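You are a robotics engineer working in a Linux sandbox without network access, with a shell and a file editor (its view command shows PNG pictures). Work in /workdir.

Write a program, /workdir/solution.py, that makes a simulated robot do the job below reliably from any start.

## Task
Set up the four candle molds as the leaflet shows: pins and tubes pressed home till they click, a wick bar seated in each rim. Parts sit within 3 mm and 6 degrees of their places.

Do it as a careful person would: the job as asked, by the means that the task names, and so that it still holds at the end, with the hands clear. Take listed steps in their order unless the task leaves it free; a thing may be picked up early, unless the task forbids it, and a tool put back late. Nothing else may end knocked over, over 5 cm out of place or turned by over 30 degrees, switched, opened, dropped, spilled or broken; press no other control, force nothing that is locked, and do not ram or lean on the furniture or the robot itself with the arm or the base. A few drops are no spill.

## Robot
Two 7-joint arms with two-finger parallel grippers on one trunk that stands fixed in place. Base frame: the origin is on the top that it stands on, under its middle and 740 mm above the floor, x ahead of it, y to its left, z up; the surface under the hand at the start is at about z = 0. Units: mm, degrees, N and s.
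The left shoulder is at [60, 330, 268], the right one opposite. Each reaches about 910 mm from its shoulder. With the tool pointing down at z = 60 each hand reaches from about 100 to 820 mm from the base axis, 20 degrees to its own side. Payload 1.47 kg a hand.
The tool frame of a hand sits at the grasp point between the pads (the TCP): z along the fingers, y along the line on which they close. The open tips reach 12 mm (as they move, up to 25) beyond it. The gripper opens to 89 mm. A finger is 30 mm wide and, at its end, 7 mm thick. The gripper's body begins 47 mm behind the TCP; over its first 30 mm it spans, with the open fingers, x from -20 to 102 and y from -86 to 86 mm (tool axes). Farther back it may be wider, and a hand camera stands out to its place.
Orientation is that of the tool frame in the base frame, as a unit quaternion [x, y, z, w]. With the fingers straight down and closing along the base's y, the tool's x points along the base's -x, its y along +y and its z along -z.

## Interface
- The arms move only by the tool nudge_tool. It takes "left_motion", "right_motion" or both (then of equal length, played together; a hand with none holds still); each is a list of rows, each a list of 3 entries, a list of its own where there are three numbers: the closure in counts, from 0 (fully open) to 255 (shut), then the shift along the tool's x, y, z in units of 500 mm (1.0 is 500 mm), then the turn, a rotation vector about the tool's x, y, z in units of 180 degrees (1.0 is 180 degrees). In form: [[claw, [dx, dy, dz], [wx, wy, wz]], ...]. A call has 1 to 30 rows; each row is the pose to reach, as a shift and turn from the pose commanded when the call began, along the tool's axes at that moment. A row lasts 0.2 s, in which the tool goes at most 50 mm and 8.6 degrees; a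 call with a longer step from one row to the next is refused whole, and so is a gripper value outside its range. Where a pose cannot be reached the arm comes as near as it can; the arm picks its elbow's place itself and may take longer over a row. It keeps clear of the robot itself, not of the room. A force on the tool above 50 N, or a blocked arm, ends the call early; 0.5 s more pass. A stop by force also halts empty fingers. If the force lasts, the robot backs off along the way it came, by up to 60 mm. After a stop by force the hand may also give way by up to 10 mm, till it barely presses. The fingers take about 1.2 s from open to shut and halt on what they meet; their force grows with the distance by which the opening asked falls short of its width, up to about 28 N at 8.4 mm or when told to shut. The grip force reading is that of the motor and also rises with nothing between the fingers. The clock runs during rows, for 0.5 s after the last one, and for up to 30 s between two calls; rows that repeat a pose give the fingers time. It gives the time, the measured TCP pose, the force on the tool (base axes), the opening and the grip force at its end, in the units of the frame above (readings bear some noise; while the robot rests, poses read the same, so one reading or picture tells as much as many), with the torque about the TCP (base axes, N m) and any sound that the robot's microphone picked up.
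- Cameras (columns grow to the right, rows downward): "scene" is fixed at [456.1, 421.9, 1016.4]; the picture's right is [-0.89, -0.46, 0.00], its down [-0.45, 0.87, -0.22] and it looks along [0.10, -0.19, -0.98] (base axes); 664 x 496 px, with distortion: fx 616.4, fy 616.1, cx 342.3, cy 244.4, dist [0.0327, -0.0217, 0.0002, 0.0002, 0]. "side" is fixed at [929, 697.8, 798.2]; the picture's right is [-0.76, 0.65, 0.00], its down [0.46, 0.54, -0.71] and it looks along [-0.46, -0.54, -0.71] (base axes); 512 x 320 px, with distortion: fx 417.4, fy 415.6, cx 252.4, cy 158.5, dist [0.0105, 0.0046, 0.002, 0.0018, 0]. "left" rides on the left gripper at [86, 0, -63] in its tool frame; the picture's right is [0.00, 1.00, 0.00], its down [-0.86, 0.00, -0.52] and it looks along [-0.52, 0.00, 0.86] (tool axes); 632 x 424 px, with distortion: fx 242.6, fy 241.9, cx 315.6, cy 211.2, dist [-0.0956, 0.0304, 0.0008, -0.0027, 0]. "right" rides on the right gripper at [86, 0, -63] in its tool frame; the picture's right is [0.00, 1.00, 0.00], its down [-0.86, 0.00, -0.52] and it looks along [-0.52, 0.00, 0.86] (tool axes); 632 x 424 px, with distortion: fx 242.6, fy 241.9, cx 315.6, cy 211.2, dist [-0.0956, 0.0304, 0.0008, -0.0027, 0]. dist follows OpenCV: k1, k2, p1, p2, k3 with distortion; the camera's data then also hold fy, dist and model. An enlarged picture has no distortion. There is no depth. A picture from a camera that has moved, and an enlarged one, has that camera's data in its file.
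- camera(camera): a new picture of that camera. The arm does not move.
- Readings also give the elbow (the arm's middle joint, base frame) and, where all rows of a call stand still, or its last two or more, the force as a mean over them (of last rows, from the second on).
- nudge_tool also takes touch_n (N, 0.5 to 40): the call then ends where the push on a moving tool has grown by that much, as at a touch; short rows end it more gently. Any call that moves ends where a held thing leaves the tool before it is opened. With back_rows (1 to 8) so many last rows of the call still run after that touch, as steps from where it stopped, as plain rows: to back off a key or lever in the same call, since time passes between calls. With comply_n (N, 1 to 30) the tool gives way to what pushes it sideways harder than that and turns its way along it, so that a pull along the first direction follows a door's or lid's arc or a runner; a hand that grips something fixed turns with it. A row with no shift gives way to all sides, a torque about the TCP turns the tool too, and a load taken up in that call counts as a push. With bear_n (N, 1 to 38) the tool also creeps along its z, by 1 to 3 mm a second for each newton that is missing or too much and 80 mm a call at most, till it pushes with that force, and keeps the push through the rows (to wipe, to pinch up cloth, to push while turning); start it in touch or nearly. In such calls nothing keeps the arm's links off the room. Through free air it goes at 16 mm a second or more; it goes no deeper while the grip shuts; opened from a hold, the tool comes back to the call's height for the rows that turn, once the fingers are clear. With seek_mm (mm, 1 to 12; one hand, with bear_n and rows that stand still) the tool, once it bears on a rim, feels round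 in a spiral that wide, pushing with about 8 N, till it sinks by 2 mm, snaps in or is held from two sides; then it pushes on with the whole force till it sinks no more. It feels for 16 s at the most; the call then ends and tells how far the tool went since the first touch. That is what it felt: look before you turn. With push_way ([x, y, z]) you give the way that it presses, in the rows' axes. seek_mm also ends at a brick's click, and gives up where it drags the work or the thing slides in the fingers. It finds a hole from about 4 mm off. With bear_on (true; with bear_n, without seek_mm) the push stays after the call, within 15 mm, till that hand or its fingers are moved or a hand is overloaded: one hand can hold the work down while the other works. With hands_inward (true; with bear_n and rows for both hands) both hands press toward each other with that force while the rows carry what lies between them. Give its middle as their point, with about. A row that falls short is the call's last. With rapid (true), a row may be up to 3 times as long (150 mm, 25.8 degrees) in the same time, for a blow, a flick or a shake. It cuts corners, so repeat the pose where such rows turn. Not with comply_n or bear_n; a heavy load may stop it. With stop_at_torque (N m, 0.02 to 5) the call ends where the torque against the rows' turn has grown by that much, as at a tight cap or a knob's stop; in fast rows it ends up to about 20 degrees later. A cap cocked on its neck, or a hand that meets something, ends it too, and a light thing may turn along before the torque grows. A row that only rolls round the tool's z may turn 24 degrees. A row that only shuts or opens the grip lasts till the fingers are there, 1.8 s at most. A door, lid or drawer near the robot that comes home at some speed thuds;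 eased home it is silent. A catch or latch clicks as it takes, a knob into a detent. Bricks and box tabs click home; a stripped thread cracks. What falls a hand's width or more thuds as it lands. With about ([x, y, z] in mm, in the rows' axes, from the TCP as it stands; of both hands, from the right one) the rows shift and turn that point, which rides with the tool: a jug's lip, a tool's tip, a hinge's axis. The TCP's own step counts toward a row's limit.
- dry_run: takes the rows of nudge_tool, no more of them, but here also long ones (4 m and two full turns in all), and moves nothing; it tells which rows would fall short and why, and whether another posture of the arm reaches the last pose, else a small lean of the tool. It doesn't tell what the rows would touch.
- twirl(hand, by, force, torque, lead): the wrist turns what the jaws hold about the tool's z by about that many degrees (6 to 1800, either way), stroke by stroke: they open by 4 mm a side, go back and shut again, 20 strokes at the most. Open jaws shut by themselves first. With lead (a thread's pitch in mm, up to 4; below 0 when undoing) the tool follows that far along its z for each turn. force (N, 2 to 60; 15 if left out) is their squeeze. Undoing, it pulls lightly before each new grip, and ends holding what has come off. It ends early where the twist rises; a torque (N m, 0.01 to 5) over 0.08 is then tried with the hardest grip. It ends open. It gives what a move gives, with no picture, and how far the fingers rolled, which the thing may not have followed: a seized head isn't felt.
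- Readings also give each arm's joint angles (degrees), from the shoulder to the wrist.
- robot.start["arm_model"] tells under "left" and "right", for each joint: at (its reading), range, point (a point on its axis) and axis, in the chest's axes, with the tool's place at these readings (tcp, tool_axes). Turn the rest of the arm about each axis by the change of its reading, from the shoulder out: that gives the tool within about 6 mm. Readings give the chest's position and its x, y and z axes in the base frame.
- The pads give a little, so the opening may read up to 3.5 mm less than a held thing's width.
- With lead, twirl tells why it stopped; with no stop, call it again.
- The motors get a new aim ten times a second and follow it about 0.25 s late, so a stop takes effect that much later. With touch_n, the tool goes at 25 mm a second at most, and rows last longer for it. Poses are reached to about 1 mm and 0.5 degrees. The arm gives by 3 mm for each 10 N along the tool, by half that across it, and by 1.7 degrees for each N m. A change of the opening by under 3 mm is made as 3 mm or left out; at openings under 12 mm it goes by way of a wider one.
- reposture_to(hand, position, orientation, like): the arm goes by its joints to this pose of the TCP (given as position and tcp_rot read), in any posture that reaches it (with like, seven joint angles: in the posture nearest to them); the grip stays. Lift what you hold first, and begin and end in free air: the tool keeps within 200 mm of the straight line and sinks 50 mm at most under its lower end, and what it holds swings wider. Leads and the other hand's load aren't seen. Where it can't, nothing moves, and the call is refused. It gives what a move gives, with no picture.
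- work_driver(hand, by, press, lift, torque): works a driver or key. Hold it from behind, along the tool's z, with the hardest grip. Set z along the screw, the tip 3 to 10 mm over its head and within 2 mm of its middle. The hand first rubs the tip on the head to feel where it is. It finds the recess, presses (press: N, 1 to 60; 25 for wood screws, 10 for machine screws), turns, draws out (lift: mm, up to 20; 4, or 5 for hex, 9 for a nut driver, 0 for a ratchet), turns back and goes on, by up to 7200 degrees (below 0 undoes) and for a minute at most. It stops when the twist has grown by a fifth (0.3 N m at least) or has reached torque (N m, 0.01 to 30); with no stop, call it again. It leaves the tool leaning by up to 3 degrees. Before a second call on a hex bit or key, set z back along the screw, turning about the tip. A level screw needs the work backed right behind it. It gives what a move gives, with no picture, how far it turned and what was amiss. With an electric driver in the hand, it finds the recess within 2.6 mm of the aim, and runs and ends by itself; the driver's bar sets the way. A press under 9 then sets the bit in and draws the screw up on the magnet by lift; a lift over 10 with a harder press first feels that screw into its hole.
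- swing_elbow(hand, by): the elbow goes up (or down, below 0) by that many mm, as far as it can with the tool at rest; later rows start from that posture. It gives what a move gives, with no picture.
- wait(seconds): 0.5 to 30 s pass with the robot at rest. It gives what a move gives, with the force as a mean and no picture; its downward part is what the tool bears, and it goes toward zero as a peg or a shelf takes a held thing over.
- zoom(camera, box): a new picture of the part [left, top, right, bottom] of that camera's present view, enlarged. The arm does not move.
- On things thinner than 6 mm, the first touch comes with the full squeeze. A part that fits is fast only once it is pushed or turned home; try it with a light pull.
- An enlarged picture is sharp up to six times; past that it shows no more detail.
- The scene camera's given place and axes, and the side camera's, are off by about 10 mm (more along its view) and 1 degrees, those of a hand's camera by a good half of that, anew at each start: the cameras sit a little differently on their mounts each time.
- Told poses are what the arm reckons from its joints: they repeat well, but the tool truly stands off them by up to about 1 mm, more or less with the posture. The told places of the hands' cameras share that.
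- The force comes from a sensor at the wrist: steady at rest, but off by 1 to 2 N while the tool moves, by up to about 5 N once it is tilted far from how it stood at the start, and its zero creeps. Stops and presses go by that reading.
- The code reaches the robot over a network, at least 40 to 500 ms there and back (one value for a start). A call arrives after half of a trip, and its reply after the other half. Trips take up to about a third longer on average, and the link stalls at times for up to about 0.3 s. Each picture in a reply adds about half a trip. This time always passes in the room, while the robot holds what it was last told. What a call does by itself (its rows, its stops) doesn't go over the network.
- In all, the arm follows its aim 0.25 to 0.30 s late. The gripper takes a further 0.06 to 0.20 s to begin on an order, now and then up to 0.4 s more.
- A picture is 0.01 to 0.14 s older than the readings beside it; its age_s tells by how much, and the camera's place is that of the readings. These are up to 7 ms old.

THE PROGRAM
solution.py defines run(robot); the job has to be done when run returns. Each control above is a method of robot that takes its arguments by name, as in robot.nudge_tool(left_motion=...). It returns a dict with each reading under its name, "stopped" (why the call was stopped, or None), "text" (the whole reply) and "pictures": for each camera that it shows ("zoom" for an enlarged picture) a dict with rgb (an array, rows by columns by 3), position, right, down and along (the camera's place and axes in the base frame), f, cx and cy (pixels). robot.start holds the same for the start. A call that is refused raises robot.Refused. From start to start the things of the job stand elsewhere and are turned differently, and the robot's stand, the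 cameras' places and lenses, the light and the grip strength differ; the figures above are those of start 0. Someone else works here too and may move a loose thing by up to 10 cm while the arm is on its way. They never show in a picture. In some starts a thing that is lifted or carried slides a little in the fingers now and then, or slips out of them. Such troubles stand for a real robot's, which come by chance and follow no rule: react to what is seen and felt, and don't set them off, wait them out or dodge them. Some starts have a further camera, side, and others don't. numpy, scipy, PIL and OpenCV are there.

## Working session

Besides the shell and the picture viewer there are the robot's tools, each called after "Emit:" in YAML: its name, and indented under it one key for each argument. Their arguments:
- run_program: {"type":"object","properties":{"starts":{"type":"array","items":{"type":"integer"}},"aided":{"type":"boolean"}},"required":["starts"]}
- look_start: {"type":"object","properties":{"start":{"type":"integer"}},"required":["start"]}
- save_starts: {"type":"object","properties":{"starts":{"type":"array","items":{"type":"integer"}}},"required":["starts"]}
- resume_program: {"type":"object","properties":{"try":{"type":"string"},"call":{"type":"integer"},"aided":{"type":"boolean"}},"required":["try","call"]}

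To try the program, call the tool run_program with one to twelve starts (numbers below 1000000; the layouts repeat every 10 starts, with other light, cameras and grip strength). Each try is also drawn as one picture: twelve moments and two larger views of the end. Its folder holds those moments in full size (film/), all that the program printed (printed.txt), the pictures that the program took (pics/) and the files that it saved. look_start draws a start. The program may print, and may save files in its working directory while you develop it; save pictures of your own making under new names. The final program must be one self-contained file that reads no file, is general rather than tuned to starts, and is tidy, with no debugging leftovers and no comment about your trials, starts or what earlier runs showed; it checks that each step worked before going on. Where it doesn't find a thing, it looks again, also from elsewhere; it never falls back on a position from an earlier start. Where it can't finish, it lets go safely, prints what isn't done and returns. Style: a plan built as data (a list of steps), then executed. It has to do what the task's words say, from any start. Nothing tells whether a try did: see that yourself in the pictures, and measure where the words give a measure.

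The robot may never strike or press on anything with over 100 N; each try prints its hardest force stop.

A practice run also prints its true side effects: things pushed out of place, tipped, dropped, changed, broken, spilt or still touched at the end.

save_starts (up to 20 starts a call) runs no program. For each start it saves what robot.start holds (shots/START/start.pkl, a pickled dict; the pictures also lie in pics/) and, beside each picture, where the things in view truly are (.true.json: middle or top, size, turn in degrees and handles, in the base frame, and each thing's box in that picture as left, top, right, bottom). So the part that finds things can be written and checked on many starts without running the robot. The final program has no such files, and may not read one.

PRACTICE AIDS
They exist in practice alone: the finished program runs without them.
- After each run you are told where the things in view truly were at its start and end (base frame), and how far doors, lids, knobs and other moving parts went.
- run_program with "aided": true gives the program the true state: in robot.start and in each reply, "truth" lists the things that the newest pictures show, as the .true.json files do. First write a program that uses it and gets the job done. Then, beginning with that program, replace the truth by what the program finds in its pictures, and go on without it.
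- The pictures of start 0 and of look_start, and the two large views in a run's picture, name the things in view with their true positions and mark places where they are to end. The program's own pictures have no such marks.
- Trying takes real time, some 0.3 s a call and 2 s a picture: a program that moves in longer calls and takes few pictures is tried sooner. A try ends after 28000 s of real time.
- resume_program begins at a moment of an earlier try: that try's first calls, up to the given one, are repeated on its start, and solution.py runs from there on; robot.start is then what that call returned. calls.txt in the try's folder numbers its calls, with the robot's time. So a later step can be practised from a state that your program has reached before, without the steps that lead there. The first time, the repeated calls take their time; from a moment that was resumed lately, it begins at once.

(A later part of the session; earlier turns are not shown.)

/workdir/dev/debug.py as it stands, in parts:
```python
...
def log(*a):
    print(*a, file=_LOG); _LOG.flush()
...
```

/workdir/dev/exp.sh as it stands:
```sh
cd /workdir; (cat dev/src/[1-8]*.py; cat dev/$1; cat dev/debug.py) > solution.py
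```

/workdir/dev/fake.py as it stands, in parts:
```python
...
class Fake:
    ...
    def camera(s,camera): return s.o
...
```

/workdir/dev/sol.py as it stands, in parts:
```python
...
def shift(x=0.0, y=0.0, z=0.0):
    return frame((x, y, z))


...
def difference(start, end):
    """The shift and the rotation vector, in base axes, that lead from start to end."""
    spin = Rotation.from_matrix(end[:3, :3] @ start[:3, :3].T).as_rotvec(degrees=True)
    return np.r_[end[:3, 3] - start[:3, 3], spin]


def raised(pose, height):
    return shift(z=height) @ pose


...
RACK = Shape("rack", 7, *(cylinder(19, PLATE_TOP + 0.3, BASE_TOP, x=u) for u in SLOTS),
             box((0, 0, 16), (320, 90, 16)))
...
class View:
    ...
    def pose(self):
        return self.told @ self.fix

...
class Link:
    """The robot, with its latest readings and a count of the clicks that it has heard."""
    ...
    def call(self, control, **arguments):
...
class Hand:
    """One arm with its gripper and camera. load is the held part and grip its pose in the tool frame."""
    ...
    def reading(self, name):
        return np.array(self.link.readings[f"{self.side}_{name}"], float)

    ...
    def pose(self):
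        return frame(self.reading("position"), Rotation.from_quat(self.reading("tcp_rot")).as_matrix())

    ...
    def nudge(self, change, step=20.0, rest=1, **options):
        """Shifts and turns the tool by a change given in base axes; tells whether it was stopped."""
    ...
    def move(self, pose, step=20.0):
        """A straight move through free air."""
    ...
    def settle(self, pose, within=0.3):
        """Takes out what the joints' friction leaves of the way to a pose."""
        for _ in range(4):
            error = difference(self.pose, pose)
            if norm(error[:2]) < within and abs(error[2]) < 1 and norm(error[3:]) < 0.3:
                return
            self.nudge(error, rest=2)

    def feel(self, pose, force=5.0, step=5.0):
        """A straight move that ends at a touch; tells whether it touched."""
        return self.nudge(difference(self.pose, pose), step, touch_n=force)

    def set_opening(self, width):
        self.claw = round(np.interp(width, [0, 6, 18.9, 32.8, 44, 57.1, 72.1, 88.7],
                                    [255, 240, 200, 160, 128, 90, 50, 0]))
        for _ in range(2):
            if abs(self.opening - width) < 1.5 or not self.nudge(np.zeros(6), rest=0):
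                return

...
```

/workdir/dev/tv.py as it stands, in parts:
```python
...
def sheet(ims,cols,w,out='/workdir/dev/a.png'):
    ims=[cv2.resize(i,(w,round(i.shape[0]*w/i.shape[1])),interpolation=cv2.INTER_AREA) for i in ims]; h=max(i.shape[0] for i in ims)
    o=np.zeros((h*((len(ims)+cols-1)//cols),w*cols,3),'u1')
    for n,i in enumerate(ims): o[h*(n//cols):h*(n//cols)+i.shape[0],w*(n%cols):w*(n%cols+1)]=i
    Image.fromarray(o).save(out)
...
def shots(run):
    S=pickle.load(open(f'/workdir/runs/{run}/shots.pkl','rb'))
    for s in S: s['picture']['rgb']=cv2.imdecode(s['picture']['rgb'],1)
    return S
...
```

```bash
cd /workdir && grep -v '^  \.' runs/021_start10/log.txt | sed -e 's/  */ /g' | cut -c1-230
```

```text
touch 28 {'bear_n': 38} d [-0.5 -0.2 10.1 0. 0. 0. ] F [-0.3 0.4 1. ] T [-0.05, 0.03, 0.0] w 27.9 ff 0.2 t 495.9
 pressed d [10.2 -3.6 4.3 -0.7 -2.3 -0.2] F [ 9.8 -2. 19.8] T [-0.07, -0.26, -0.05] w 31.6 ff 7.6 t 499.4
 ["left joints allow a turn about the tool's z of: [100.0, -260.0]"]
 wait d [10.4 -3.7 3.8 -0.7 -2.3 -0.2] F [10.3 -2.5 19. ] T [-0.07, -0.33, -0.06] w 32.3 ff 7.6 t 500.7
 wait d [10.3 -3.6 3.7 -0.7 -2.3 -0.3] F [10.3 -2.3 18.9] T [-0.11, -0.34, -0.07] w 32.3 ff 8.5 t 502.0
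 wait d [10.1 -3.8 3.4 -0.6 -2.2 -0.3] F [10.6 -3. 18.1] T [-0.07, -0.29, -0.06] w 32.6 ff 8.0 t 503.3
 up d [ 1. -0.4 17. 0.1 0.2 -0.3] F [-0.2 0.4 0.2] T [-0.05, -0.03, 0.0] w 28.6 ff 0.0 t 506.0
touch 28 {'bear_n': 38, 'comply_n': 3} d [ 0.5 0. 10.3 0.1 0.2 0.2] F [-0.5 0.1 1. ] T [-0.03, -0.04, 0.0] w 28.6 ff 0.0 t 513.4
 pressed d [ 3. -0.4 9.9 -0.1 -0.5 0.2] F [-1.9 1.1 37.4] T [-0.04, -0.01, -0.01] w 25.8 ff 6.8 t 516.2
 ["left joints allow a turn about the tool's z of: [100.0, -260.0]"]
 wait d [ 3. -0.4 9.9 -0.1 -0.5 0.2] F [-1.9 1. 37.4] T [-0.04, -0.01, 0.0] w 25.8 ff 7.1 t 517.4
 wait d [ 3. -0.4 9.9 -0.1 -0.5 0.2] F [-1.9 1.3 37.2] T [-0.09, -0.02, 0.0] w 25.8 ff 6.9 t 518.7
 wait d [ 3. -0.4 9.9 -0.1 -0.5 0.2] F [-1.9 1.4 37.1] T [-0.09, -0.02, 0.01] w 25.8 ff 7.0 t 520.0
 up d [-5.6 2.5 14.5 0.3 1.5 -0. ] F [-0.3 0.3 0.2] T [-0.05, -0.03, 0.0] w 28.9 ff 0.0 t 522.2
touch 28 {'touch_n': 38} d [ 0.5 -0.1 10.2 0.1 0.1 -0. ] F [-0.2 0.6 1.2] T [-0.06, 0.03, 0.01] w 28.9 ff 0.1 t 526.5
 pressed d [ 4.1 -1.4 10.2 0.2 0.1 -0. ] F [-0.1 0.2 3.6] T [0.02, -0.01, 0.0] w 28.6 ff 0.1 t 529.1
 ["left joints allow a turn about the tool's z of: [100.0, -260.0]", "stopped in row 9 (left hand): the force on the tool changed by as much as was asked; the commanded pose now lies on the row's line, as far along as the tool got
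 wait d [ 3.6 -1.3 10.3 0.2 -0. 0. ] F [ 1.3 -0.2 2.6] T [-0.02, -0.01, 0.0] w 28.6 ff 0.2 t 530.4
 wait d [ 3.6 -1.3 10.3 0.2 -0. 0. ] F [ 1.3 -0.1 2.7] T [-0.05, -0.01, 0.0] w 28.6 ff 0.2 t 531.7
 wait d [ 3.6 -1.2 10.3 0.2 -0. 0. ] F [ 1.1 -0.1 2.5] T [-0.04, -0.05, -0.01] w 28.6 ff 0.5 t 533.0
 up d [ 3.2 -1.1 39.2 0.1 0.1 -0. ] F [-0.1 0.2 0.3] T [-0.03, -0.02, 0.01] w 28.6 ff 0.0 t 535.2
touch 33 {'bear_n': 38} d [ 0.1 0. 10.1 0.2 0.1 -0. ] F [-0.2 0.4 0.9] T [-0.04, 0.01, 0.01] w 33.3 ff 0.1 t 542.5
 pressed d [ 4.7 -1.2 9.8 0. -0.4 -0.3] F [-5.2 5.9 35.3] T [-0.04, 0.71, -0.14] w 29.9 ff 2.1 t 545.9
 ["left joints allow a turn about the tool's z of: [100.0, -260.0]"]
 wait d [ 6.5 -1.7 7.8 -0.4 -0.6 -0.2] F [-7.9 5. 38.2] T [-0.08, 0.65, -0.11] w 38.8 ff 14.2 t 547.2
 wait d [11.9 -3.3 2.3 -0.6 -2.8 -0.2] F [11.9 -2.8 18.7] T [-0.09, -0.37, -0.01] w 37.1 ff 8.6 t 548.5
 wait d [11.8 -3.3 2.2 -0.6 -2.8 -0.2] F [12. -2.7 18.6] T [-0.12, -0.35, 0.0] w 37.1 ff 8.7 t 549.8
 up d [ 1.4 -0.1 15.6 0.1 -0.1 0. ] F [-0.1 0.3 0.2] T [-0.04, -0.01, 0.0] w 33.7 ff 0.1 t 552.0
touch 33 {'bear_n': 38, 'comply_n': 3} d [-0.1 -0.5 9.9 0. 0. 0. ] F [-0.3 0.7 1.1] T [-0.02, 0.02, 0.0] w 34.0 ff 0.3 t 560.6
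 pressed d [ 3.4 -1.8 9.4 0.1 0.1 -0. ] F [-0.9 0.3 36.9] T [-0.14, 0.27, 0.02] w 34.0 ff 7.3 t 564.0
 ["left joints allow a turn about the tool's z of: [100.0, -260.0]"]
 wait d [ 3.4 -1.8 9.7 0. 0. 0. ] F [-1. 1.2 38.5] T [-0.09, 0.22, 0.0] w 32.0 ff 6.5 t 565.3
 wait d [ 3.4 -1.8 9.7 0. 0. 0. ] F [-0.9 1.4 38.6] T [-0.11, 0.23, -0.01] w 32.0 ff 6.4 t 566.7
 wait d [ 3.4 -1.8 9.7 0. 0. 0. ] F [-0.9 1.4 38.5] T [-0.12, 0.23, 0.0] w 32.0 ff 6.6 t 568.0
 up d [-4.4 1. 10.4 0.4 1.5 -0.2] F [0.8 0. 1.7] T [-0.04, 0.03, 0.0] w 34.0 ff 0.7 t 569.6
touch 33 {'touch_n': 38} d [ 0. -0.2 10.1 0.1 -0.3 -0.3] F [0.1 0.5 1. ] T [-0.06, 0.07, 0.01] w 33.7 ff 0.2 t 578.4
 pressed d [ 2.3 -0.8 10.2 0.5 0.4 -0.3] F [-0.9 0.4 3.4] T [-0.02, 0.06, 0.0] w 30.9 ff 0.3 t 580.9
 ["left joints allow a turn about the tool's z of: [100.0, -260.0]", 'stops so far: 1, the hardest at 50 N', 'stopped in row 8 (left hand): the force on the tool passed its limit at 50 N (the readings are from after the stop); the
 wait d [ 2.2 -0.8 9.8 0.4 0.2 -0.3] F [-0.3 0.5 2.5] T [-0.06, 0.0, 0.0] w 33.7 ff 0.0 t 582.2
 wait d [ 2.2 -0.8 9.8 0.4 0.2 -0.3] F [-0.3 0.5 2.3] T [-0.06, -0.02, 0.02] w 33.7 ff 0.1 t 583.5
 wait d [ 2.2 -0.8 9.8 0.4 0.2 -0.3] F [-0.4 0.5 2.5] T [-0.05, -0.02, 0.0] w 34.0 ff 0.0 t 584.8
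 up d [ 1.6 -0.8 39.3 0.5 0.3 -0.3] F [0. 0.3 0.2] T [-0.04, 0.01, 0.0] w 34.0 ff 0.1 t 587.0
touch 22 {'bear_n': 38} d [-0.1 -0.1 10.5 0.1 0.1 -0.3] F [-0.2 0.4 1.1] T [-0.04, 0.0, 0.02] w 22.1 ff 0.1 t 597.3
 pressed d [ 5.1 -2.2 -11. -0.2 -1. -0.2] F [-0.5 0.2 18. ] T [-0.19, -0.03, 0.0] w 24.8 ff 8.6 t 600.8
 ["left joints allow a turn about the tool's z of: [100.0, -260.0]", 'stops so far: 1, the hardest at 50 N']
 wait d [ 3.7 -1.3 -12. -0.2 -0.9 -0.2] F [-0.6 1.4 15.9] T [0.03, 0.15, 0.01] w 20.4 ff 0.0 t 602.0
 wait d [ 3.8 -1.3 -12. -0.1 -1. -0.2] F [-0.5 1.3 15.8] T [0.05, 0.16, 0.01] w 20.7 ff 0.1 t 603.3
 wait d [ 3.8 -1.3 -12.1 -0.1 -1. -0.2] F [-0.4 1.2 15.7] T [0.06, 0.15, 0.0] w 20.7 ff 0.1 t 604.6
 up d [ 0.2 -0.4 5.3 -0.1 -0.1 -0.2] F [-1.4 0.1 -8.1] T [-0.03, 0.06, 0.01] w 18.7 ff 0.2 t 606.8
touch 22 {'bear_n': 38, 'comply_n': 3} d [-0.4 0.6 16.3 -0.1 -0.4 0. ] F [ 0.8 -0.9 -6.5] T [-0.11, 0.07, 0.01] w 22.1 ff 0.0 t 616.3
 pressed d [-4.2 1.7 -8.5 1.1 1.3 0.4] F [-0.5 1. 6.7] T [-0.03, 0.0, 0.01] w 20.7 ff 0.0 t 619.6
 ["left joints allow a turn about the tool's z of: [100.0, -260.0]", 'stops so far: 1, the hardest at 50 N']
 wait d [-4.2 1.7 -8.5 1.1 1.3 0.4] F [-0.5 1. 6.6] T [-0.05, -0.01, 0.0] w 21.1 ff 0.0 t 620.9
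 wait d [-4.2 1.7 -8.5 1.1 1.2 0.2] F [-0.4 0.8 6.7] T [-0.02, 0.0, 0.0] w 21.1 ff 0.1 t 622.2
 wait d [-4.2 1.7 -8.5 1.1 1.3 0.4] F [-0.7 0.8 6.5] T [-0.02, -0.04, 0.0] w 21.1 ff 0.0 t 623.5
 up d [-6.4 2.4 15.7 0.8 1.9 0.2] F [ 0. 0.1 -0.8] T [-0.03, -0.01, 0.0] w 21.8 ff 0.0 t 625.7
touch 22 {'touch_n': 38} d [ 0.1 -0.4 6.7 -0. -0.2 0. ] F [-1.8 0.5 0.6] T [0.0, 0.06, 0.0] w 22.1 ff 0.0 t 631.9
 pressed d [-0.2 -1. 0.7 0.3 0.4 -0.2] F [-4.5 1.2 3.3] T [0.25, 0.19, 0.05] w 22.8 ff 0.2 t 634.6
 ["left joints allow a turn about the tool's z of: [100.0, -260.0]", 'stops so far: 1, the hardest at 50 N', "stopped in row 9 (left hand): the force on the tool changed by as much as was asked; the commanded pose now lies on the 
 wait d [-0.2 -1. 0.7 0.2 0.3 -0.3] F [-4.7 -0.7 2.9] T [0.14, 0.18, 0.05] w 22.8 ff 0.0 t 635.9
 wait d [-0.1 -1. 0.7 0. 0.3 -0.3] F [-4.5 -0.7 2.9] T [0.1, 0.2, 0.04] w 22.8 ff 0.0 t 637.2
 wait d [-0.1 -1. 0.7 0. 0.3 -0.3] F [-4.7 -0.9 3. ] T [0.14, 0.17, 0.04] w 22.8 ff 0.1 t 638.5
 up d [ 0.3 0. 30.1 -0.3 0.2 -0.3] F [ 0. 0.4 -10.5] T [-0.07, 0.25, -0.01] w 22.4 ff 0.1 t 640.7
real 257 cpu 1 calls 95 shots 0
```

View /workdir/runs/021_start10/film.png

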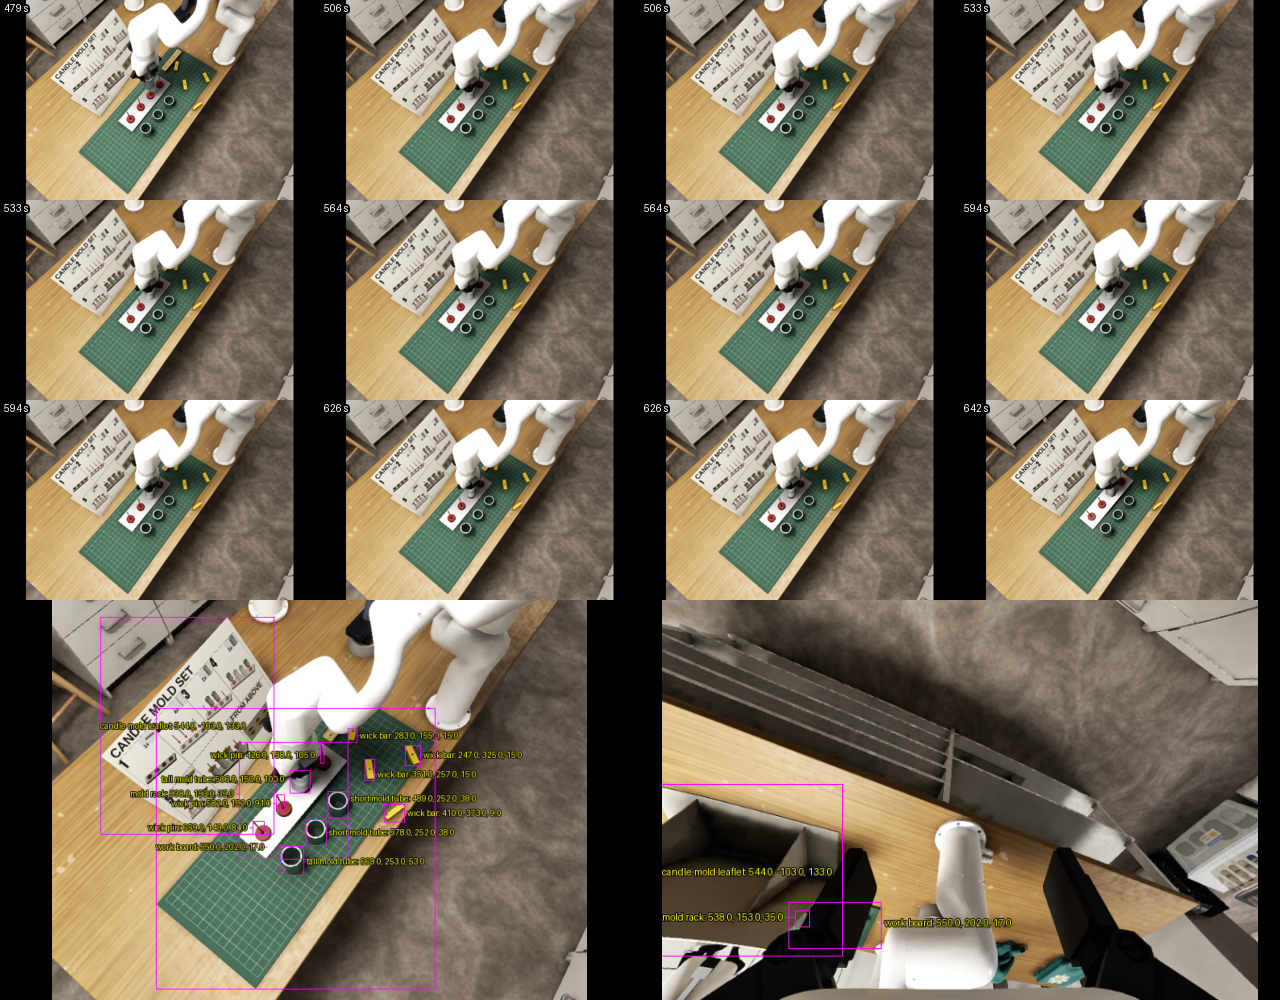

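```bash
cd /workdir
cat > dev/e2.py <<'E'


def run(robot):
    link = Link(robot)
    if 'left' not in robot.start.get('pictures', {}):
        robot.start['pictures'] = {c: robot.camera(camera=c)['pictures'][c] for c in ('left', 'right')}
    h = Hand(link, 'left'); h.claw = 255
    P = h.pose; P[2, 3] = 129.0
    h.feel(raised(P, -6), 3, 2)
    h.set_opening(60)
    h.move(raised(P, 18))
    def st(tag):
        log(tag, 'd', difference(P, h.pose), 'F', h.reading('wrist_force'), 'w', h.opening, 't', link.readings['t'])
    def truth():
        o = link.call('camera', camera='left')
        log([(x['name'][:8], x['centre'], x['yaw'], x['tilt']) for x in o['truth'] if 'rack' in x['name'] or 'board' in x['name'] or 'tall' in x['name'] and abs(x['centre'][1] - 152) < 9])
    def bear(n, c, rows):
        link.call('nudge_tool', left_motion=[[h.claw, [0, 0, 0], [0, 0, 0]]] * rows, bear_n=n, comply_n=c); st(f'  bear {n}')
    truth()
    for opening, c, stages in ((32, 1, (18, 28, 38)), (32, 2, (18, 28, 38)), (35, 1, (38,)), (32, 1, (38,)), (0, 1, (18, 28, 38)), (0, 2, (18, 28, 38)), (0, 1, (38,))):
        if opening == 0 and P[2, 3] < 140:
            h.move(raised(P, 90)); P = shift(-78, 0, 25) @ P; h.move(raised(P, 65))
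        h.set_opening(opening); h.settle(raised(P, 15))
        h.feel(raised(P, 0), 3, 2); st(f'touch {opening} {c}')
        for n in stages:
            bear(n, c, 8)
        link.call('wait', seconds=0.5); st('  wait')
        bear(1, c, 8)
        h.nudge(np.r_[0, 0, 8, 0, 0, 0], 5); st('  up')
        h.move(raised(P, 18))
        truth()
E
sh dev/exp.sh e2.py
```

```text
(no output)
```

Emit:
resume_program:
  try: "019_start10"
  call: 302
  aided: true

```text
start 10: the program ran to its end; ended at 634 s after 93 calls; force stops 0; side effects: none; picture: runs/022_start10/film.png
truly, at the start (base frame, mm): wick bar middle [351.0, 257.0, 15.0], turned 41.0 degrees; wick bar middle [247.0, 325.0, 15.0], turned 56.0 degrees; wick bar middle [410.0, 373.0, 9.0], turned -16.0 degrees; wick bar middle [283.0, 155.0, 15.0], turned -154.0 degrees; wick pin middle [335.0, 118.0, 66.0], turned -180.0 degrees; short mold tube middle [487.0, 287.0, 31.0], turned 107.0 degrees; wick pin middle [295.0, 118.0, 66.0], turned -180.0 degrees; tall mold tube middle [833.0, 58.0, 31.0], turned -90.0 degrees; wick pin middle [255.0, 118.0, 66.0], turned -180.0 degrees; tall mold tube middle [825.0, 187.0, 31.0], turned 20.0 degrees; wick pin middle [215.0, 118.0, 66.0], turned -180.0 degrees; short mold tube middle [708.0, 258.0, 31.0], turned -167.0 degrees; candle mold leaflet middle [544.0, -103.0, 133.0], turned -174.0 degrees; mold rack middle [550.0, 152.0, 22.0], turned -180.0 degrees; work board middle [550.0, 202.0, 17.0], turned -180.0 degrees
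truly, at the end (base frame, mm): wick bar middle [351.0, 257.0, 15.0], turned 41.0 degrees; wick bar middle [247.0, 325.0, 15.0], turned 56.0 degrees; wick bar middle [410.0, 373.0, 9.0], turned -16.0 degrees; wick bar middle [283.0, 155.0, 15.0], turned -154.0 degrees; wick pin middle [667.0, 152.0, 82.0], turned -171.0 degrees; short mold tube middle [489.0, 252.0, 38.0], turned 110.0 degrees; wick pin middle [589.0, 152.0, 82.0], turned -175.0 degrees; tall mold tube middle [510.0, 152.0, 69.0], turned -50.0 degrees; wick pin middle [511.0, 152.0, 82.0], turned -174.0 degrees; tall mold tube middle [669.0, 253.0, 53.0], turned 9.0 degrees; wick pin middle [433.0, 152.0, 82.0], turned 174.0 degrees; short mold tube middle [578.0, 252.0, 38.0], turned -90.0 degrees; mold rack middle [550.0, 152.0, 22.0], turned -180.0 degrees; work board middle [550.0, 202.0, 17.0], turned -180.0 degrees; candle mold leaflet middle [544.0, -103.0, 133.0], turned -174.0 degrees
```

```bash
cd /workdir && grep -v '^  \.' runs/022_start10/log.txt | sed -e 's/  */ /g' | cut -c1-230
```

```text
[('tall mol', [511.0, 153.0, 69.0], -50.0, 0), ('mold rac', [550.0, 152.0, 22.0], -180.0, 0), ('work boa', [550.0, 202.0, 17.0], -180.0, 0)]
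touch 32 1 d [-0.1 0.5 10. 0. 0. 0. ] F [-0.2 0.2 0.8] w 32.6 t 500.7
 bear 18 d [ 1.8 -0.4 10.3 0.3 0. 0. ] F [-3.4 1.5 23.7] w 27.5 t 503.8
 bear 28 d [ 2. -0.4 10.2 0.2 0.1 -0. ] F [-2. 0.5 30.1] w 24.8 t 506.8
 bear 38 d [ 2. -0.3 7.8 -0.3 0.4 -0. ] F [ 1.2 -0.3 36.2] w 37.7 t 509.7
 wait d [ 2. -0.3 8. -0.3 0.4 -0. ] F [ 1.5 -0.2 36.3] w 36.4 t 511.1
 bear 1 d [-0.4 0.3 10.4 0.1 0.6 -0.2] F [-0.2 0. 0.4] w 32.3 t 512.4
 up d [-0.3 0.4 19. 0. 0.7 -0.2] F [-0.2 0.4 0.2] w 32.3 t 513.8
[('tall mol', [511.0, 152.0, 69.0], -50.0, 0), ('mold rac', [550.0, 152.0, 22.0], -180.0, 0), ('work boa', [550.0, 202.0, 17.0], -180.0, 0)]
touch 32 2 d [-0.6 0.1 10.2 -0.1 0.1 -0.2] F [0. 0.3 0.8] w 32.3 t 522.9
 bear 18 d [ 2.2 -0.9 9.5 0.2 -0. 0.4] F [-1.3 0.3 16.9] w 33.3 t 525.3
 bear 28 d [ 2.7 -1.1 9.3 0.2 0.3 0.4] F [ 0. 1. 29.7] w 33.7 t 528.5
 bear 38 d [ 2.8 -0.9 4.3 -0.3 0.4 0.3] F [ 4.3 -1. 29.8] w 50.7 t 531.4
 wait d [ 3.2 -1.1 8.5 -0. 0.4 0.3] F [-1.3 1.4 40.6] w 34.3 t 532.7
 bear 1 d [-1.1 0.4 10.2 0.2 0.6 0.2] F [-0.3 0.7 2. ] w 32.0 t 534.2
 up d [-1.9 0.5 17.3 0.2 0.6 0.2] F [-0.2 0.4 0.2] w 32.3 t 535.6
[('tall mol', [510.0, 152.0, 69.0], -50.0, 0), ('mold rac', [550.0, 152.0, 22.0], -180.0, 0), ('work boa', [550.0, 202.0, 17.0], -180.0, 0)]
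touch 35 1 d [ 0.1 0.5 9.8 0. -0. -0.3] F [0. 0.3 0.8] w 35.4 t 546.4
 bear 38 d [ 4.3 -0.8 8.3 -0.1 0.1 0.2] F [ 2.6 0. 35.5] w 37.7 t 549.4
 wait d [ 4.1 -0.9 8.5 0.3 -0.2 0.2] F [ 2.3 0.7 35.9] w 36.4 t 550.8
 bear 1 d [ 0.9 0.2 10.2 0.2 0.3 0.2] F [-0.3 0.3 0.2] w 35.7 t 552.2
 up d [ 0.6 0.3 18. 0.2 0.3 0.2] F [-0.1 0.1 0.2] w 35.7 t 553.6
[('tall mol', [510.0, 152.0, 69.0], -50.0, 0), ('mold rac', [550.0, 152.0, 22.0], -180.0, 0), ('work boa', [550.0, 202.0, 17.0], -180.0, 0)]
touch 32 1 d [-0.4 0. 9.9 -0.1 0.2 0.2] F [-0.3 0.4 1. ] w 32.3 t 563.0
 bear 38 d [ 2.6 -1.1 10.1 0.4 0.2 -0. ] F [-5.2 3.2 44.5] w 31.3 t 566.0
 wait d [ 2.8 -1.1 10. 0.3 0.1 -0. ] F [-3.6 2.6 42.5] w 31.6 t 567.3
 bear 1 d [ 1.2 -0.6 10.4 0.3 0.2 -0. ] F [0. 0.3 0.2] w 31.6 t 568.7
 up d [ 1. -0.6 18.2 0.5 0.3 -0. ] F [0.1 0.3 0.1] w 32.0 t 570.1
[('tall mol', [510.0, 152.0, 69.0], -50.0, 0), ('mold rac', [550.0, 152.0, 22.0], -180.0, 0), ('work boa', [550.0, 202.0, 17.0], -180.0, 0)]
touch 0 1 d [ 0.3 -0.1 9.8 0.3 0.1 -0. ] F [-0.1 0.7 0.9] w 0.0 t 580.8
 bear 18 d [ 0.5 -0.2 9.3 0.4 -0.4 0. ] F [-0.9 0.4 18.3] w 0.0 t 583.3
 bear 28 d [ 0.5 -0.2 8.9 0.2 -1. 0. ] F [-0.5 0.6 28.8] w 0.0 t 585.7
 bear 38 d [ 0.6 -0.3 8.8 0.3 -0.8 0. ] F [-1.2 0.7 38.3] w 0.0 t 588.1
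 wait d [ 0.6 -0.3 8.8 0.3 -0.8 0. ] F [-1.3 0.6 38.2] w 0.0 t 589.4
 bear 1 d [-6.2 3. 8.4 0.7 0.8 -0. ] F [-0.5 0.6 0.5] w 0.0 t 591.8
 up d [-6.4 3. 16.5 0.7 0.8 -0. ] F [0. 0.3 0.3] w 0.0 t 593.2
[('tall mol', [510.0, 152.0, 69.0], -50.0, 0), ('mold rac', [550.0, 152.0, 22.0], -180.0, 0), ('work boa', [550.0, 202.0, 17.0], -180.0, 0)]
touch 0 2 d [-0.1 0. 9.7 0.2 -0.1 0.4] F [-0.3 0.4 1.1] w 0.0 t 602.5
 bear 18 d [ 0.3 -0.2 9.2 -0. -0.9 0.4] F [-1.3 0.6 17. ] w 0.0 t 604.9
 bear 28 d [ 0.3 -0.1 9.1 -0.3 -0.9 0.4] F [-1.4 1.5 28.1] w 0.0 t 607.3
 bear 38 d [ 0.2 0. 9. -0.4 -1.5 0.3] F [-2. 0.9 39. ] w 0.0 t 609.8
 wait d [ 0.2 0. 9. -0.5 -1.7 0.4] F [-2. 0.8 39.1] w 0.0 t 611.1
 bear 1 d [-7. 2.6 9.1 0. 0.3 0.4] F [0.3 0.3 0.4] w 0.0 t 613.5
 up d [-6.6 2.5 16.9 0.1 0.2 0.4] F [0.1 0.2 0.2] w 0.0 t 614.9
[('tall mol', [510.0, 152.0, 69.0], -50.0, 0), ('mold rac', [550.0, 152.0, 22.0], -180.0, 0), ('work boa', [550.0, 202.0, 17.0], -180.0, 0)]
touch 0 1 d [ 0.4 0.1 9.6 0. -0.4 0.4] F [0.2 0.4 1.2] w 0.0 t 624.4
 bear 38 d [ 0.4 0. 8.9 -0.1 -1. 0.4] F [-1.9 1.1 37.9] w 0.0 t 626.8
 wait d [ 0.4 0. 8.9 -0.1 -1. 0.4] F [-1.9 1.2 37.7] w 0.0 t 628.1
 bear 1 d [-5.5 2.8 9.4 0.2 0.6 0.4] F [0.1 0.3 0.7] w 0.0 t 630.5
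 up d [-5.6 2.8 17.5 0.2 0.6 0.4] F [-0.1 0.1 0.1] w 0.0 t 631.9
[('tall mol', [510.0, 152.0, 69.0], -50.0, 0), ('mold rac', [550.0, 152.0, 22.0], -180.0, 0), ('work boa', [550.0, 202.0, 17.0], -180.0, 0)]
real 210 cpu 1 calls 91 shots 8
```

```bash
cd /workdir && for r in 018_start0 019_start10 019_start3; do echo == $r; grep -E "STEP fill \['(tall|short)|^grasp (tall|short)|^pressed|FILLED (tall|short)" runs/$r/log.txt | sed -e 's/  */ /g' | cut -c1-130 | grep -v "^pressed" | head -16; done; ls runs | tr '\n' ' '
```

```text
== 018_start0
grasp short tube [487.9 286.7 31.8] y15.7 t89.3 T[487.0, 287.0, 31.0] y106.0 t90 cost 0.0 tilt 51 open 70 (43, 49) False [ -29. 54
grasp short tube [488.2 286.6 31.9] y15.9 t89.8 T[487.0, 287.0, 31.0] y106.0 t90 cost 0.0 tilt 52 open 70 (43, 49) False [ -29. 55
grasp short tube [708.3 256.8 31.1] y102.4 t89.5 T[708.0, 258.0, 31.0] y-167.0 t90 cost 0.0 tilt 52 open 70 (43, 49) False [ -44. 
grasp tall tube [733.7 290.7 30.5] y89.9 t96.9 T[825.0, 187.0, 31.0] y20.0 t90 cost 0.0 tilt 59 open 70 (43, 49) False [ -34. 73. 
grasp short tube [746.5 295.1 32.5] y49.9 t90.2 T[747.0, 295.0, 32.0] y-40.0 t90 cost 0.0 tilt 52 open 70 (43, 49) False [ 16. 41.
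grasp short tube [746.8 292.8 33.1] y49.6 t89.9 T[747.0, 295.0, 32.0] y-40.0 t90 cost 0.0 tilt 52 open 70 (43, 49) False [ 17. 41.
grasp tall tube [825.2 185.9 32. ] y109.7 t90.3 T[825.0, 187.0, 31.0] y20.0 t90 cost 0.0 tilt 52 open 70 (43, 49) False [-12. 67. 
grasp tall tube [823.4 185.6 31.9] y108.9 t94.7 T[825.0, 187.0, 31.0] y20.0 t90 cost 0.0 tilt 57 open 70 (43, 49) False [-16. 69. 
grasp tall tube [832.7 57.8 32.1] y-0.3 t89.4 T[833.0, 58.0, 31.0] y-90.0 t90 cost 0.5 tilt 45 open 70 (43, 49) False [ 32. 59. -1
grasp tall tube [832.3 56.1 32.1] y-0.1 t89.1 T[833.0, 58.0, 31.0] y-90.0 t90 cost 0.5 tilt 45 open 70 (43, 49) False [ 33. 59. -1
== 019_start10
grasp short tube [486.6 285.7 33. ] y17.3 t91.8 T[487.0, 287.0, 31.0] y107.0 t90 cost 0.0 tilt 54 open 70 (43, 49) False [ -28. 55
grasp short tube [487.4 286.8 32. ] y16.2 t90.1 T[487.0, 287.0, 31.0] y107.0 t90 cost 0.0 tilt 52 open 70 (43, 49) False [ -29. 55
grasp short tube [707.7 257. 30.4] y101.5 t90.9 T[708.0, 258.0, 31.0] y-167.0 t90 cost 0.0 tilt 53 open 70 (43, 49) False [ -45. 5
grasp short tube [707.8 258.3 32.2] y102.7 t90.1 T[708.0, 258.0, 31.0] y-167.0 t90 cost 0.0 tilt 52 open 70 (43, 49) False [ -45. 
grasp tall tube [825.4 185.7 30.9] y108.6 t92.2 T[825.0, 187.0, 31.0] y20.0 t90 cost 0.0 tilt 54 open 70 (43, 49) False [-15. 70. 
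grasp tall tube [823.2 185.8 31.9] y109.7 t94.1 T[825.0, 187.0, 31.0] y20.0 t90 cost 0.0 tilt 56 open 70 (43, 49) False [-16. 68. 
grasp tall tube [832.8 57.7 31.2] y-0.4 t89.7 T[833.0, 58.0, 31.0] y-90.0 t90 cost 0.0 tilt 52 open 70 (43, 49) False [ 40. 61. -3
grasp tall tube [832.3 57.2 32. ] y-0.2 t90.3 T[833.0, 58.0, 31.0] y-90.0 t90 cost 0.0 tilt 52 open 70 (43, 49) False [ 40. 61. -3
=== STEP fill ['tall tube', 1] 0 call 286
grasp tall tube [412.8 235.5 53.4] y104.9 t0.2 T[412.0, 236.0, 53.0] y-50.0 t0 cost 0 tilt 0 open 68 (43, 49) True [ 1. -16. 14. 1
grasp tall tube [410.9 234.1 55.4] y-82.1 t0.1 T[412.0, 236.0, 53.0] y-50.0 t0 cost 0 tilt 0 open 68 (43, 49) True [ -2. -16. 17. 
=== STEP fill ['tall tube', 1] 1 call 324
grasp tall tube [510.5 151.1 69. ] y152.7 t0.0 T[513.0, 162.0, 205.0] y-50.0 t0 cost 0 tilt 0 open 68 (43, 49) True [ 8. 6. 14. 11
grasp tall tube [510. 150.8 71.2] y-88.8 t0.2 T[511.0, 153.0, 69.0] y-51.0 t0 cost 0 tilt 0 open 68 (43, 49) True [ 10. 6. 12. 118
grasp tall tube [510.2 150.7 71.7] y-60.2 t0.3 T[511.0, 153.0, 69.0] y-51.0 t0 cost 0 tilt 0 open 68 (43, 49) True [ 10. 6. 12. 11
=== STEP fill ['tall tube', 1] 2 call 366
== 019_start3
grasp tall tube [ 718.1 -551.5 30.9] y87.9 t89.8 T[718.0, -551.0, 31.0] y178.0 t90 cost 0.0 tilt 52 open 70 (43, 49) False [ 14. 5
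grasp tall tube [ 718. -551.1 31.4] y88.4 t91.1 T[718.0, -551.0, 31.0] y178.0 t90 cost 0.0 tilt 53 open 70 (43, 49) False [ 16. 58
grasp short tube [ 816.6 -425.3 31.4] y54.7 t90.7 T[816.0, -424.0, 31.0] y-35.0 t90 cost 0.3 tilt 51 open 70 (43, 49) False [ -10.
grasp short tube [ 816.7 -426.5 31.9] y55.2 t89.6 T[816.0, -424.0, 31.0] y-35.0 t90 cost 0.0 tilt 52 open 70 (43, 49) False [ -9. 
grasp short tube [ 832.4 -264.7 30.9] y58.7 t89.1 T[832.0, -265.0, 31.0] y149.0 t90 cost 0.3 tilt 53 open 70 (43, 49) False [ -16.
grasp short tube [ 832.3 -266.6 32. ] y58.8 t89.7 T[832.0, -265.0, 31.0] y149.0 t90 cost 0.3 tilt 52 open 70 (43, 49) False [-19. 
grasp short tube [ 905.6 -324. 30.7] y20.2 t97.3 T[480.0, -73.0, 38.0] y-51.0 t0 cost 0.0 tilt 45 open 70 (43, 49) False [-11. 66.
grasp tall tube [ 919. -321. 24.2] y19.7 t97.9 T[919.0, -318.0, 28.0] y-70.0 t82 cost 1.0 tilt 44 open 70 (43, 49) False [-12. 65.
=== STEP fill ['tall tube', 1] 0 call 301
grasp tall tube [ 577.6 -151. 53.8] y-85.1 t0.1 T[576.0, -150.0, 53.0] y-130.0 t0 cost 0 tilt 0 open 68 (43, 49) True [ -10. 21. 3
grasp tall tube [ 575.8 -150.1 55.3] y-95.0 t0.2 T[576.0, -150.0, 53.0] y-130.0 t0 cost 0 tilt 0 open 68 (43, 49) True [ -10. 21. 
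FILLED tall tube [ 539.9 -254.7 68.9] y50.4 t0.0 T[540.0, -254.0, 69.0] y-145.0 t0
=== STEP fill ['tall tube', 2] 0 call 341
grasp tall tube [ 660.8 -235. 54. ] y-117.1 t0.0 T[659.0, -233.0, 53.0] y-148.0 t0 cost 0 tilt 0 open 68 (43, 49) True [ -28. 41. 
grasp tall tube [ 659.2 -233.6 55.3] y-85.6 t0.1 T[659.0, -233.0, 53.0] y-148.0 t0 cost 0 tilt 0 open 68 (43, 49) True [ -28. 40. 
FILLED tall tube [ 595. -310. 68.9] y50.4 t0.0 T[595.0, -309.0, 69.0] y-163.0 t0
002_start1 003_start1 003_start3 003_start7 004_start0 005_start0 006_start0 007_start0 008_start0 009_start0 010_start0 011_start0 012_start0 013_start10 014_start10 015_start6 017_start20 017_start21 017_start22 017_start23 017_start24 017_start25 017_start26 017_start27 017_start28 017_start29 018_start0 019_start10 019_start3 020_start10 021_start10 022_start10 
```

```bash
cd /workdir && grep -h "t180\|t179" runs/01[89]*/log.txt | sed -e 's/  */ /g' | cut -c1-130 | head; grep -h "locate.*tube.* t0\.[0-9] " runs/019_start10/log.txt | sed -e 's/  */ /g' | cut -c1-130 | head; sed -n '305,312p' runs/019_start10/calls.txt | cut -c1-200; grep -n "STEP" runs/019_start10/log.txt
```

```text
locate short tube [626.3 282.5 38.6] y53.9 t0.3 T[625.0, 281.0, 38.0] y-116.0 t180 0.72 moved [0.3 1.2 0.8]
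locate tall tube [730.6 279.7 53.8] y104.0 t0.1 T[730.0, 283.0, 53.0] y-10.0 t180 0.7 moved [-0.5 -1. -0.5]
locate tall tube [668.6 250.3 53. ] y96.3 t0.6 T[669.0, 253.0, 53.0] y9.0 t180 0.7 moved [-0.8 -1.3 -0.8]
locate short tube [417.2 -9. 38.6] y-121.2 t0.6 T[415.0, -10.0, 38.0] y150.0 t180 0.75 moved [ 1.9 1.2 -0.6]
locate short tube [487. 251.2 38.8] y-61.6 t0.1 T[489.0, 252.0, 38.0] y110.0 t0 0.78 moved [-1.4 -0.3 0.3]
locate short tube [579.8 250.9 38.7] y32.7 t0.2 T[578.0, 252.0, 38.0] y-90.0 t0 0.77 moved [ 0.7 -0.2 0.7]
locate tall tube [668.6 250.3 53. ] y96.3 t0.6 T[669.0, 253.0, 53.0] y9.0 t180 0.7 moved [-0.8 -1.3 -0.8]
locate tall tube [412.8 235.5 53.4] y104.9 t0.2 T[412.0, 236.0, 53.0] y-50.0 t0 0.69 moved [-1.6 -1.3 -0.7]
locate tall tube [410.9 234.1 55.4] y-82.1 t0.1 T[412.0, 236.0, 53.0] y-50.0 t0 0.82 moved [-1.9 -1.4 2. ]
locate tall tube [510. 150.8 71.2] y-88.8 t0.2 T[511.0, 153.0, 69.0] y-51.0 t0 0.87 moved [-0.5 -0.3 2.2]
locate tall tube [510.2 150.7 71.7] y-60.2 t0.3 T[511.0, 153.0, 69.0] y-51.0 t0 0.85 moved [ 0.2 -0.1 0.6]
locate tall tube [511.4 150.8 71.4] y-62.2 t0.2 T[512.0, 152.0, 69.0] y-50.0 t0 0.85 moved [ 1. -0.5 2.4]
locate tall tube [510.1 150.2 71.4] y-49.0 t0.2 T[511.0, 152.0, 69.0] y-50.0 t0 0.84 moved [-0.1 -1.1 2.5]
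305 489.9 s nudge_tool
306 491.3 s nudge_tool
307 492.7 s nudge_tool
308 494.1 s nudge_tool
309 495.5 s nudge_tool
310 496.9 s nudge_tool
311 498.9 s nudge_tool
312 500.1 s nudge_tool
1:=== STEP survey [] 0 call 0
58:=== STEP search [] 0 call 52
59:=== STEP stand [1] 0 call 52
87:=== STEP stand [2] 0 call 74
117:=== STEP stand [3] 0 call 98
145:=== STEP stand [4] 0 call 120
176:=== STEP fill ['wick pin', 3] 0 call 145
225:=== STEP fill ['wick pin', 2] 0 call 185
265:=== STEP fill ['wick pin', 1] 0 call 217
309:=== STEP fill ['wick pin', 0] 0 call 253
350:=== STEP fill ['tall tube', 1] 0 call 286
398:=== STEP fill ['tall tube', 1] 1 call 324
451:=== STEP fill ['tall tube', 1] 2 call 366
500:=== STEP fill ['tall tube', 1] 3 call 405
```

```bash
cd /workdir && cat dev/tv.py; ls runs/019_start10 runs/019_start10/pics | head -30; ls shots/0 shots/0/pics
```

```text
import sys,pickle,json,time; sys.path.insert(0,'/workdir/dev')
from sol import *
from PIL import Image
np.set_printoptions(precision=1,suppress=True,linewidth=170)
def draw(view,items,k=1,crop=None):
    im=cv2.resize(view.rgb,None,fx=k,fy=k,interpolation=cv2.INTER_CUBIC).clip(0,255).astype('u1')
    for shape,pose,*col in items:
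        o=Outline(shape,pose,view,())
        for p in view.project(place(pose,o.points)): cv2.circle(im,tuple(((p+.5)*k*8-4).astype(int).tolist()),8,col[0] if col else (255,0,255),-1,cv2.LINE_AA,3)
    return im
def sheet(ims,cols,w,out='/workdir/dev/a.png'):
    ims=[cv2.resize(i,(w,round(i.shape[0]*w/i.shape[1])),interpolation=cv2.INTER_AREA) for i in ims]; h=max(i.shape[0] for i in ims)
    o=np.zeros((h*((len(ims)+cols-1)//cols),w*cols,3),'u1')
    for n,i in enumerate(ims): o[h*(n//cols):h*(n//cols)+i.shape[0],w*(n%cols):w*(n%cols+1)]=i
    Image.fromarray(o).save(out)
def truthof(i):
    import geo; return geo.load(i%10)
def start_views(s):
    V=[]
    blk={}
    for h in ('left','right'):
        a=Arm(h); b,r=a.balls(np.array(s[h+'_joint angles']),hand_balls(89)[FINGER_BALLS:]); blk[h]=[box(c,[1.7*k]*3) for c,k in zip(b,r)]
    for c,p in s['pictures'].items():
        B=[x for h in blk if h!=c for x in blk[h]]
        if c in blk: B+=[x.at(frame(s[c+'_position'],Rotation.from_quat(s[c+'_tcp_rot']).as_matrix())) for x in hand_solids(89)]+blk[c][:12]
        V.append(View(p,blockers=B))
    return V
def shots(run):
    S=pickle.load(open(f'/workdir/runs/{run}/shots.pkl','rb'))
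    for s in S: s['picture']['rgb']=cv2.imdecode(s['picture']['rgb'],1)
    return S
def view_of(s,fix=None):
    v=View(s['picture'],s['fix'] if fix is None else fix); v.tool=v.told@inverse(s['mount'])
    for x in hand_solids(s['opening']): v.mask(x.at(v.tool))
    return v
runs/019_start10:
calls.txt
film
film.png
log.txt
pics
printed.txt
shots.pkl
solution.py

runs/019_start10/pics:
000_left.json
000_left.png
000_right.json
000_right.png
000_scene.json
000_scene.png
000_side.json
000_side.png
018_left.json
018_left.png
021_left.json
021_left.png
027_left.json
027_left.png
032_left.json
032_left.png
043_left.json
043_left.png
048_left.json
shots/0:
pics
start.pkl

shots/0/pics:
000_left.json
000_left.png
000_left.true.json
000_right.json
000_right.png
000_right.true.json
000_scene.json
000_scene.png
000_scene.true.json
000_side.json
000_side.png
000_side.true.json
```

```bash
cd /workdir && cat > dev/e3.py <<'E'


def run(robot):
    link = Link(robot)
    if 'left' not in robot.start.get('pictures', {}):
        robot.start['pictures'] = {c: robot.camera(camera=c)['pictures'][c] for c in ('left', 'right')}
    h = Hand(link, 'left'); h.claw = 255
    P = h.pose; P[2, 3] = 129.0
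    off = P[:2, 3] - (511, 152)
    def at(x, y, z):
        A = P.copy(); A[:3, 3] = (x + off[0], y + off[1], z); return A
    def up(): h.move(at(*(h.pose[:2, 3] - off), 260))
    def fitin(x, z):
        up(); h.move(at(x, 152, 260)); h.move(at(x, 152, z + 17)); h.settle(at(x, 152, z + 17))
        for i in range(2):
            h.feel(at(x, 152, z - 6), 3, 3); log('x', x, 'z', round(h.pose[2, 3] - z, 1), 'clicks', link.clicks)
            h.move(raised(h.pose, 5))
    def put(x, y, z):
        up(); h.move(at(x, y, 260)); h.move(at(x, y, z + 10)); h.feel(at(x, y, z - 6), 3, 3); log('  mat', round(h.pose[2, 3] - z, 1)); h.set_opening(68)
    def get(x, y, z):
        up(); h.move(at(x, y, 260)); h.move(at(x, y, z)); h.settle(at(x, y, z)); h.set_opening(0); log('got', h.opening, h.pose[2, 3] - z)
    put(412, 236, 113)
    for x, y, L, xs in ((669, 253, 90, (589, 511)), (489, 252, 60, (433, 667, 511)), (578, 252, 60, (433, 667))):
        get(x, y, 8 + L + 11.5)
        for X in xs: fitin(X, 24 + L + 11.5)
        put(x, y, 8 + L + 11.5)
    up()
E
sh dev/exp.sh e3.py
```

```text
(no output)
```

Emit:
resume_program:
  try: "019_start10"
  call: 302
  aided: true

```text
start 10: the program ran to its end; ended at 713 s after 117 calls; force stops 0; side effects: none; picture: runs/023_start10/film.png
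truly, at the start (base frame, mm): wick bar middle [351.0, 257.0, 15.0], turned 41.0 degrees; wick bar middle [247.0, 325.0, 15.0], turned 56.0 degrees; wick bar middle [410.0, 373.0, 9.0], turned -16.0 degrees; wick bar middle [283.0, 155.0, 15.0], turned -154.0 degrees; wick pin middle [335.0, 118.0, 66.0], turned -180.0 degrees; short mold tube middle [487.0, 287.0, 31.0], turned 107.0 degrees; wick pin middle [295.0, 118.0, 66.0], turned -180.0 degrees; tall mold tube middle [833.0, 58.0, 31.0], turned -90.0 degrees; wick pin middle [255.0, 118.0, 66.0], turned -180.0 degrees; tall mold tube middle [825.0, 187.0, 31.0], turned 20.0 degrees; wick pin middle [215.0, 118.0, 66.0], turned -180.0 degrees; short mold tube middle [708.0, 258.0, 31.0], turned -167.0 degrees; candle mold leaflet middle [544.0, -103.0, 133.0], turned -174.0 degrees; mold rack middle [550.0, 152.0, 22.0], turned -180.0 degrees; work board middle [550.0, 202.0, 17.0], turned -180.0 degrees
truly, at the end (base frame, mm): wick bar middle [351.0, 257.0, 15.0], turned 41.0 degrees; wick bar middle [247.0, 325.0, 15.0], turned 56.0 degrees; wick bar middle [410.0, 373.0, 9.0], turned -16.0 degrees; wick bar middle [283.0, 155.0, 15.0], turned -154.0 degrees; wick pin middle [667.0, 152.0, 82.0], turned -171.0 degrees; short mold tube middle [490.0, 253.0, 38.0], turned 110.0 degrees; wick pin middle [589.0, 152.0, 82.0], turned -175.0 degrees; tall mold tube middle [413.0, 237.0, 53.0], turned -50.0 degrees; wick pin middle [511.0, 152.0, 82.0], turned -174.0 degrees; tall mold tube middle [669.0, 254.0, 53.0], turned 8.0 degrees; wick pin middle [433.0, 152.0, 82.0], turned 174.0 degrees; short mold tube middle [579.0, 251.0, 38.0], turned -91.0 degrees; mold rack middle [550.0, 152.0, 22.0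], turned 180.0 degrees; work board middle [550.0, 202.0, 17.0], turned -180.0 degrees; candle mold leaflet middle [544.0, -103.0, 133.0], turned -174.0 degrees
```

```bash
cd /workdir && grep -v '^  \.' runs/023_start10/log.txt | sed -e 's/  */ /g' | cut -c1-230
```

```text
 mat -0.2
got 46.9 0.29999999999999716
x 589 z -0.1 clicks 0
x 589 z -0.3 clicks 0
x 511 z 0.0 clicks 0
x 511 z -0.2 clicks 0
 mat 0.0
got 46.9 -0.09999999999999432
x 433 z 0.0 clicks 0
x 433 z 0.0 clicks 0
x 667 z 1.2 clicks 0
x 667 z 1.1 clicks 0
x 511 z -0.3 clicks 0
x 511 z -0.4 clicks 0
 mat -0.3
got 46.9 0.20000000000000284
x 433 z 1.5 clicks 0
x 433 z 1.5 clicks 0
x 667 z 0.5 clicks 0
x 667 z 0.5 clicks 0
 mat 0.5
real 247 cpu 1 calls 115 shots 0
```

```bash
cd /workdir
grep -n "shot [0-9]" runs/019_start10/log.txt | sed -n '10,26p' | cut -c1-100; cat > dev/t9.py <<'E'
from tv import *
S=shots('019_start10')
ids=[int(a) for a in sys.argv[1:]]
sheet([S[i]['picture']['rgb'] for i in ids],2,760)
E
cd dev && python t9.py 9 12 15 18
```

```text
64:  . 57 zoom {'camera': 'left', 'box': [210, 215, 433, 364]} shot 9
76:  . 67 zoom {'camera': 'left', 'box': [193, 194, 456, 370]} shot 10
85:  . 74 zoom {'camera': 'left', 'box': [190, 83, 462, 265]} shot 11
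93:  . 80 zoom {'camera': 'left', 'box': [210, 214, 433, 364]} shot 12
106:  . 91 zoom {'camera': 'left', 'box': [197, 195, 458, 370]} shot 13
115:  . 98 zoom {'camera': 'left', 'box': [190, 84, 461, 265]} shot 14
123:  . 104 zoom {'camera': 'left', 'box': [173, 194, 471, 394]} shot 15
134:  . 113 zoom {'camera': 'left', 'box': [137, 164, 514, 417]} shot 16
143:  . 120 zoom {'camera': 'left', 'box': [158, 70, 491, 293]} shot 17
152:  . 127 zoom {'camera': 'left', 'box': [172, 192, 471, 392]} shot 18
165:  . 138 zoom {'camera': 'left', 'box': [135, 163, 514, 417]} shot 19
174:  . 145 zoom {'camera': 'left', 'box': [155, 62, 497, 291]} shot 20
183:  . 152 zoom {'camera': 'left', 'box': [228, 142, 415, 267]} shot 21
187:  . 155 zoom {'camera': 'left', 'box': [229, 141, 416, 266]} shot 22
199:  . 165 zoom {'camera': 'left', 'box': [241, 108, 399, 214]} shot 23
223:  . 185 zoom {'camera': 'left', 'box': [247, 155, 395, 254]} shot 24
230:  . 190 zoom {'camera': 'left', 'box': [228, 142, 416, 267]} shot 25
```

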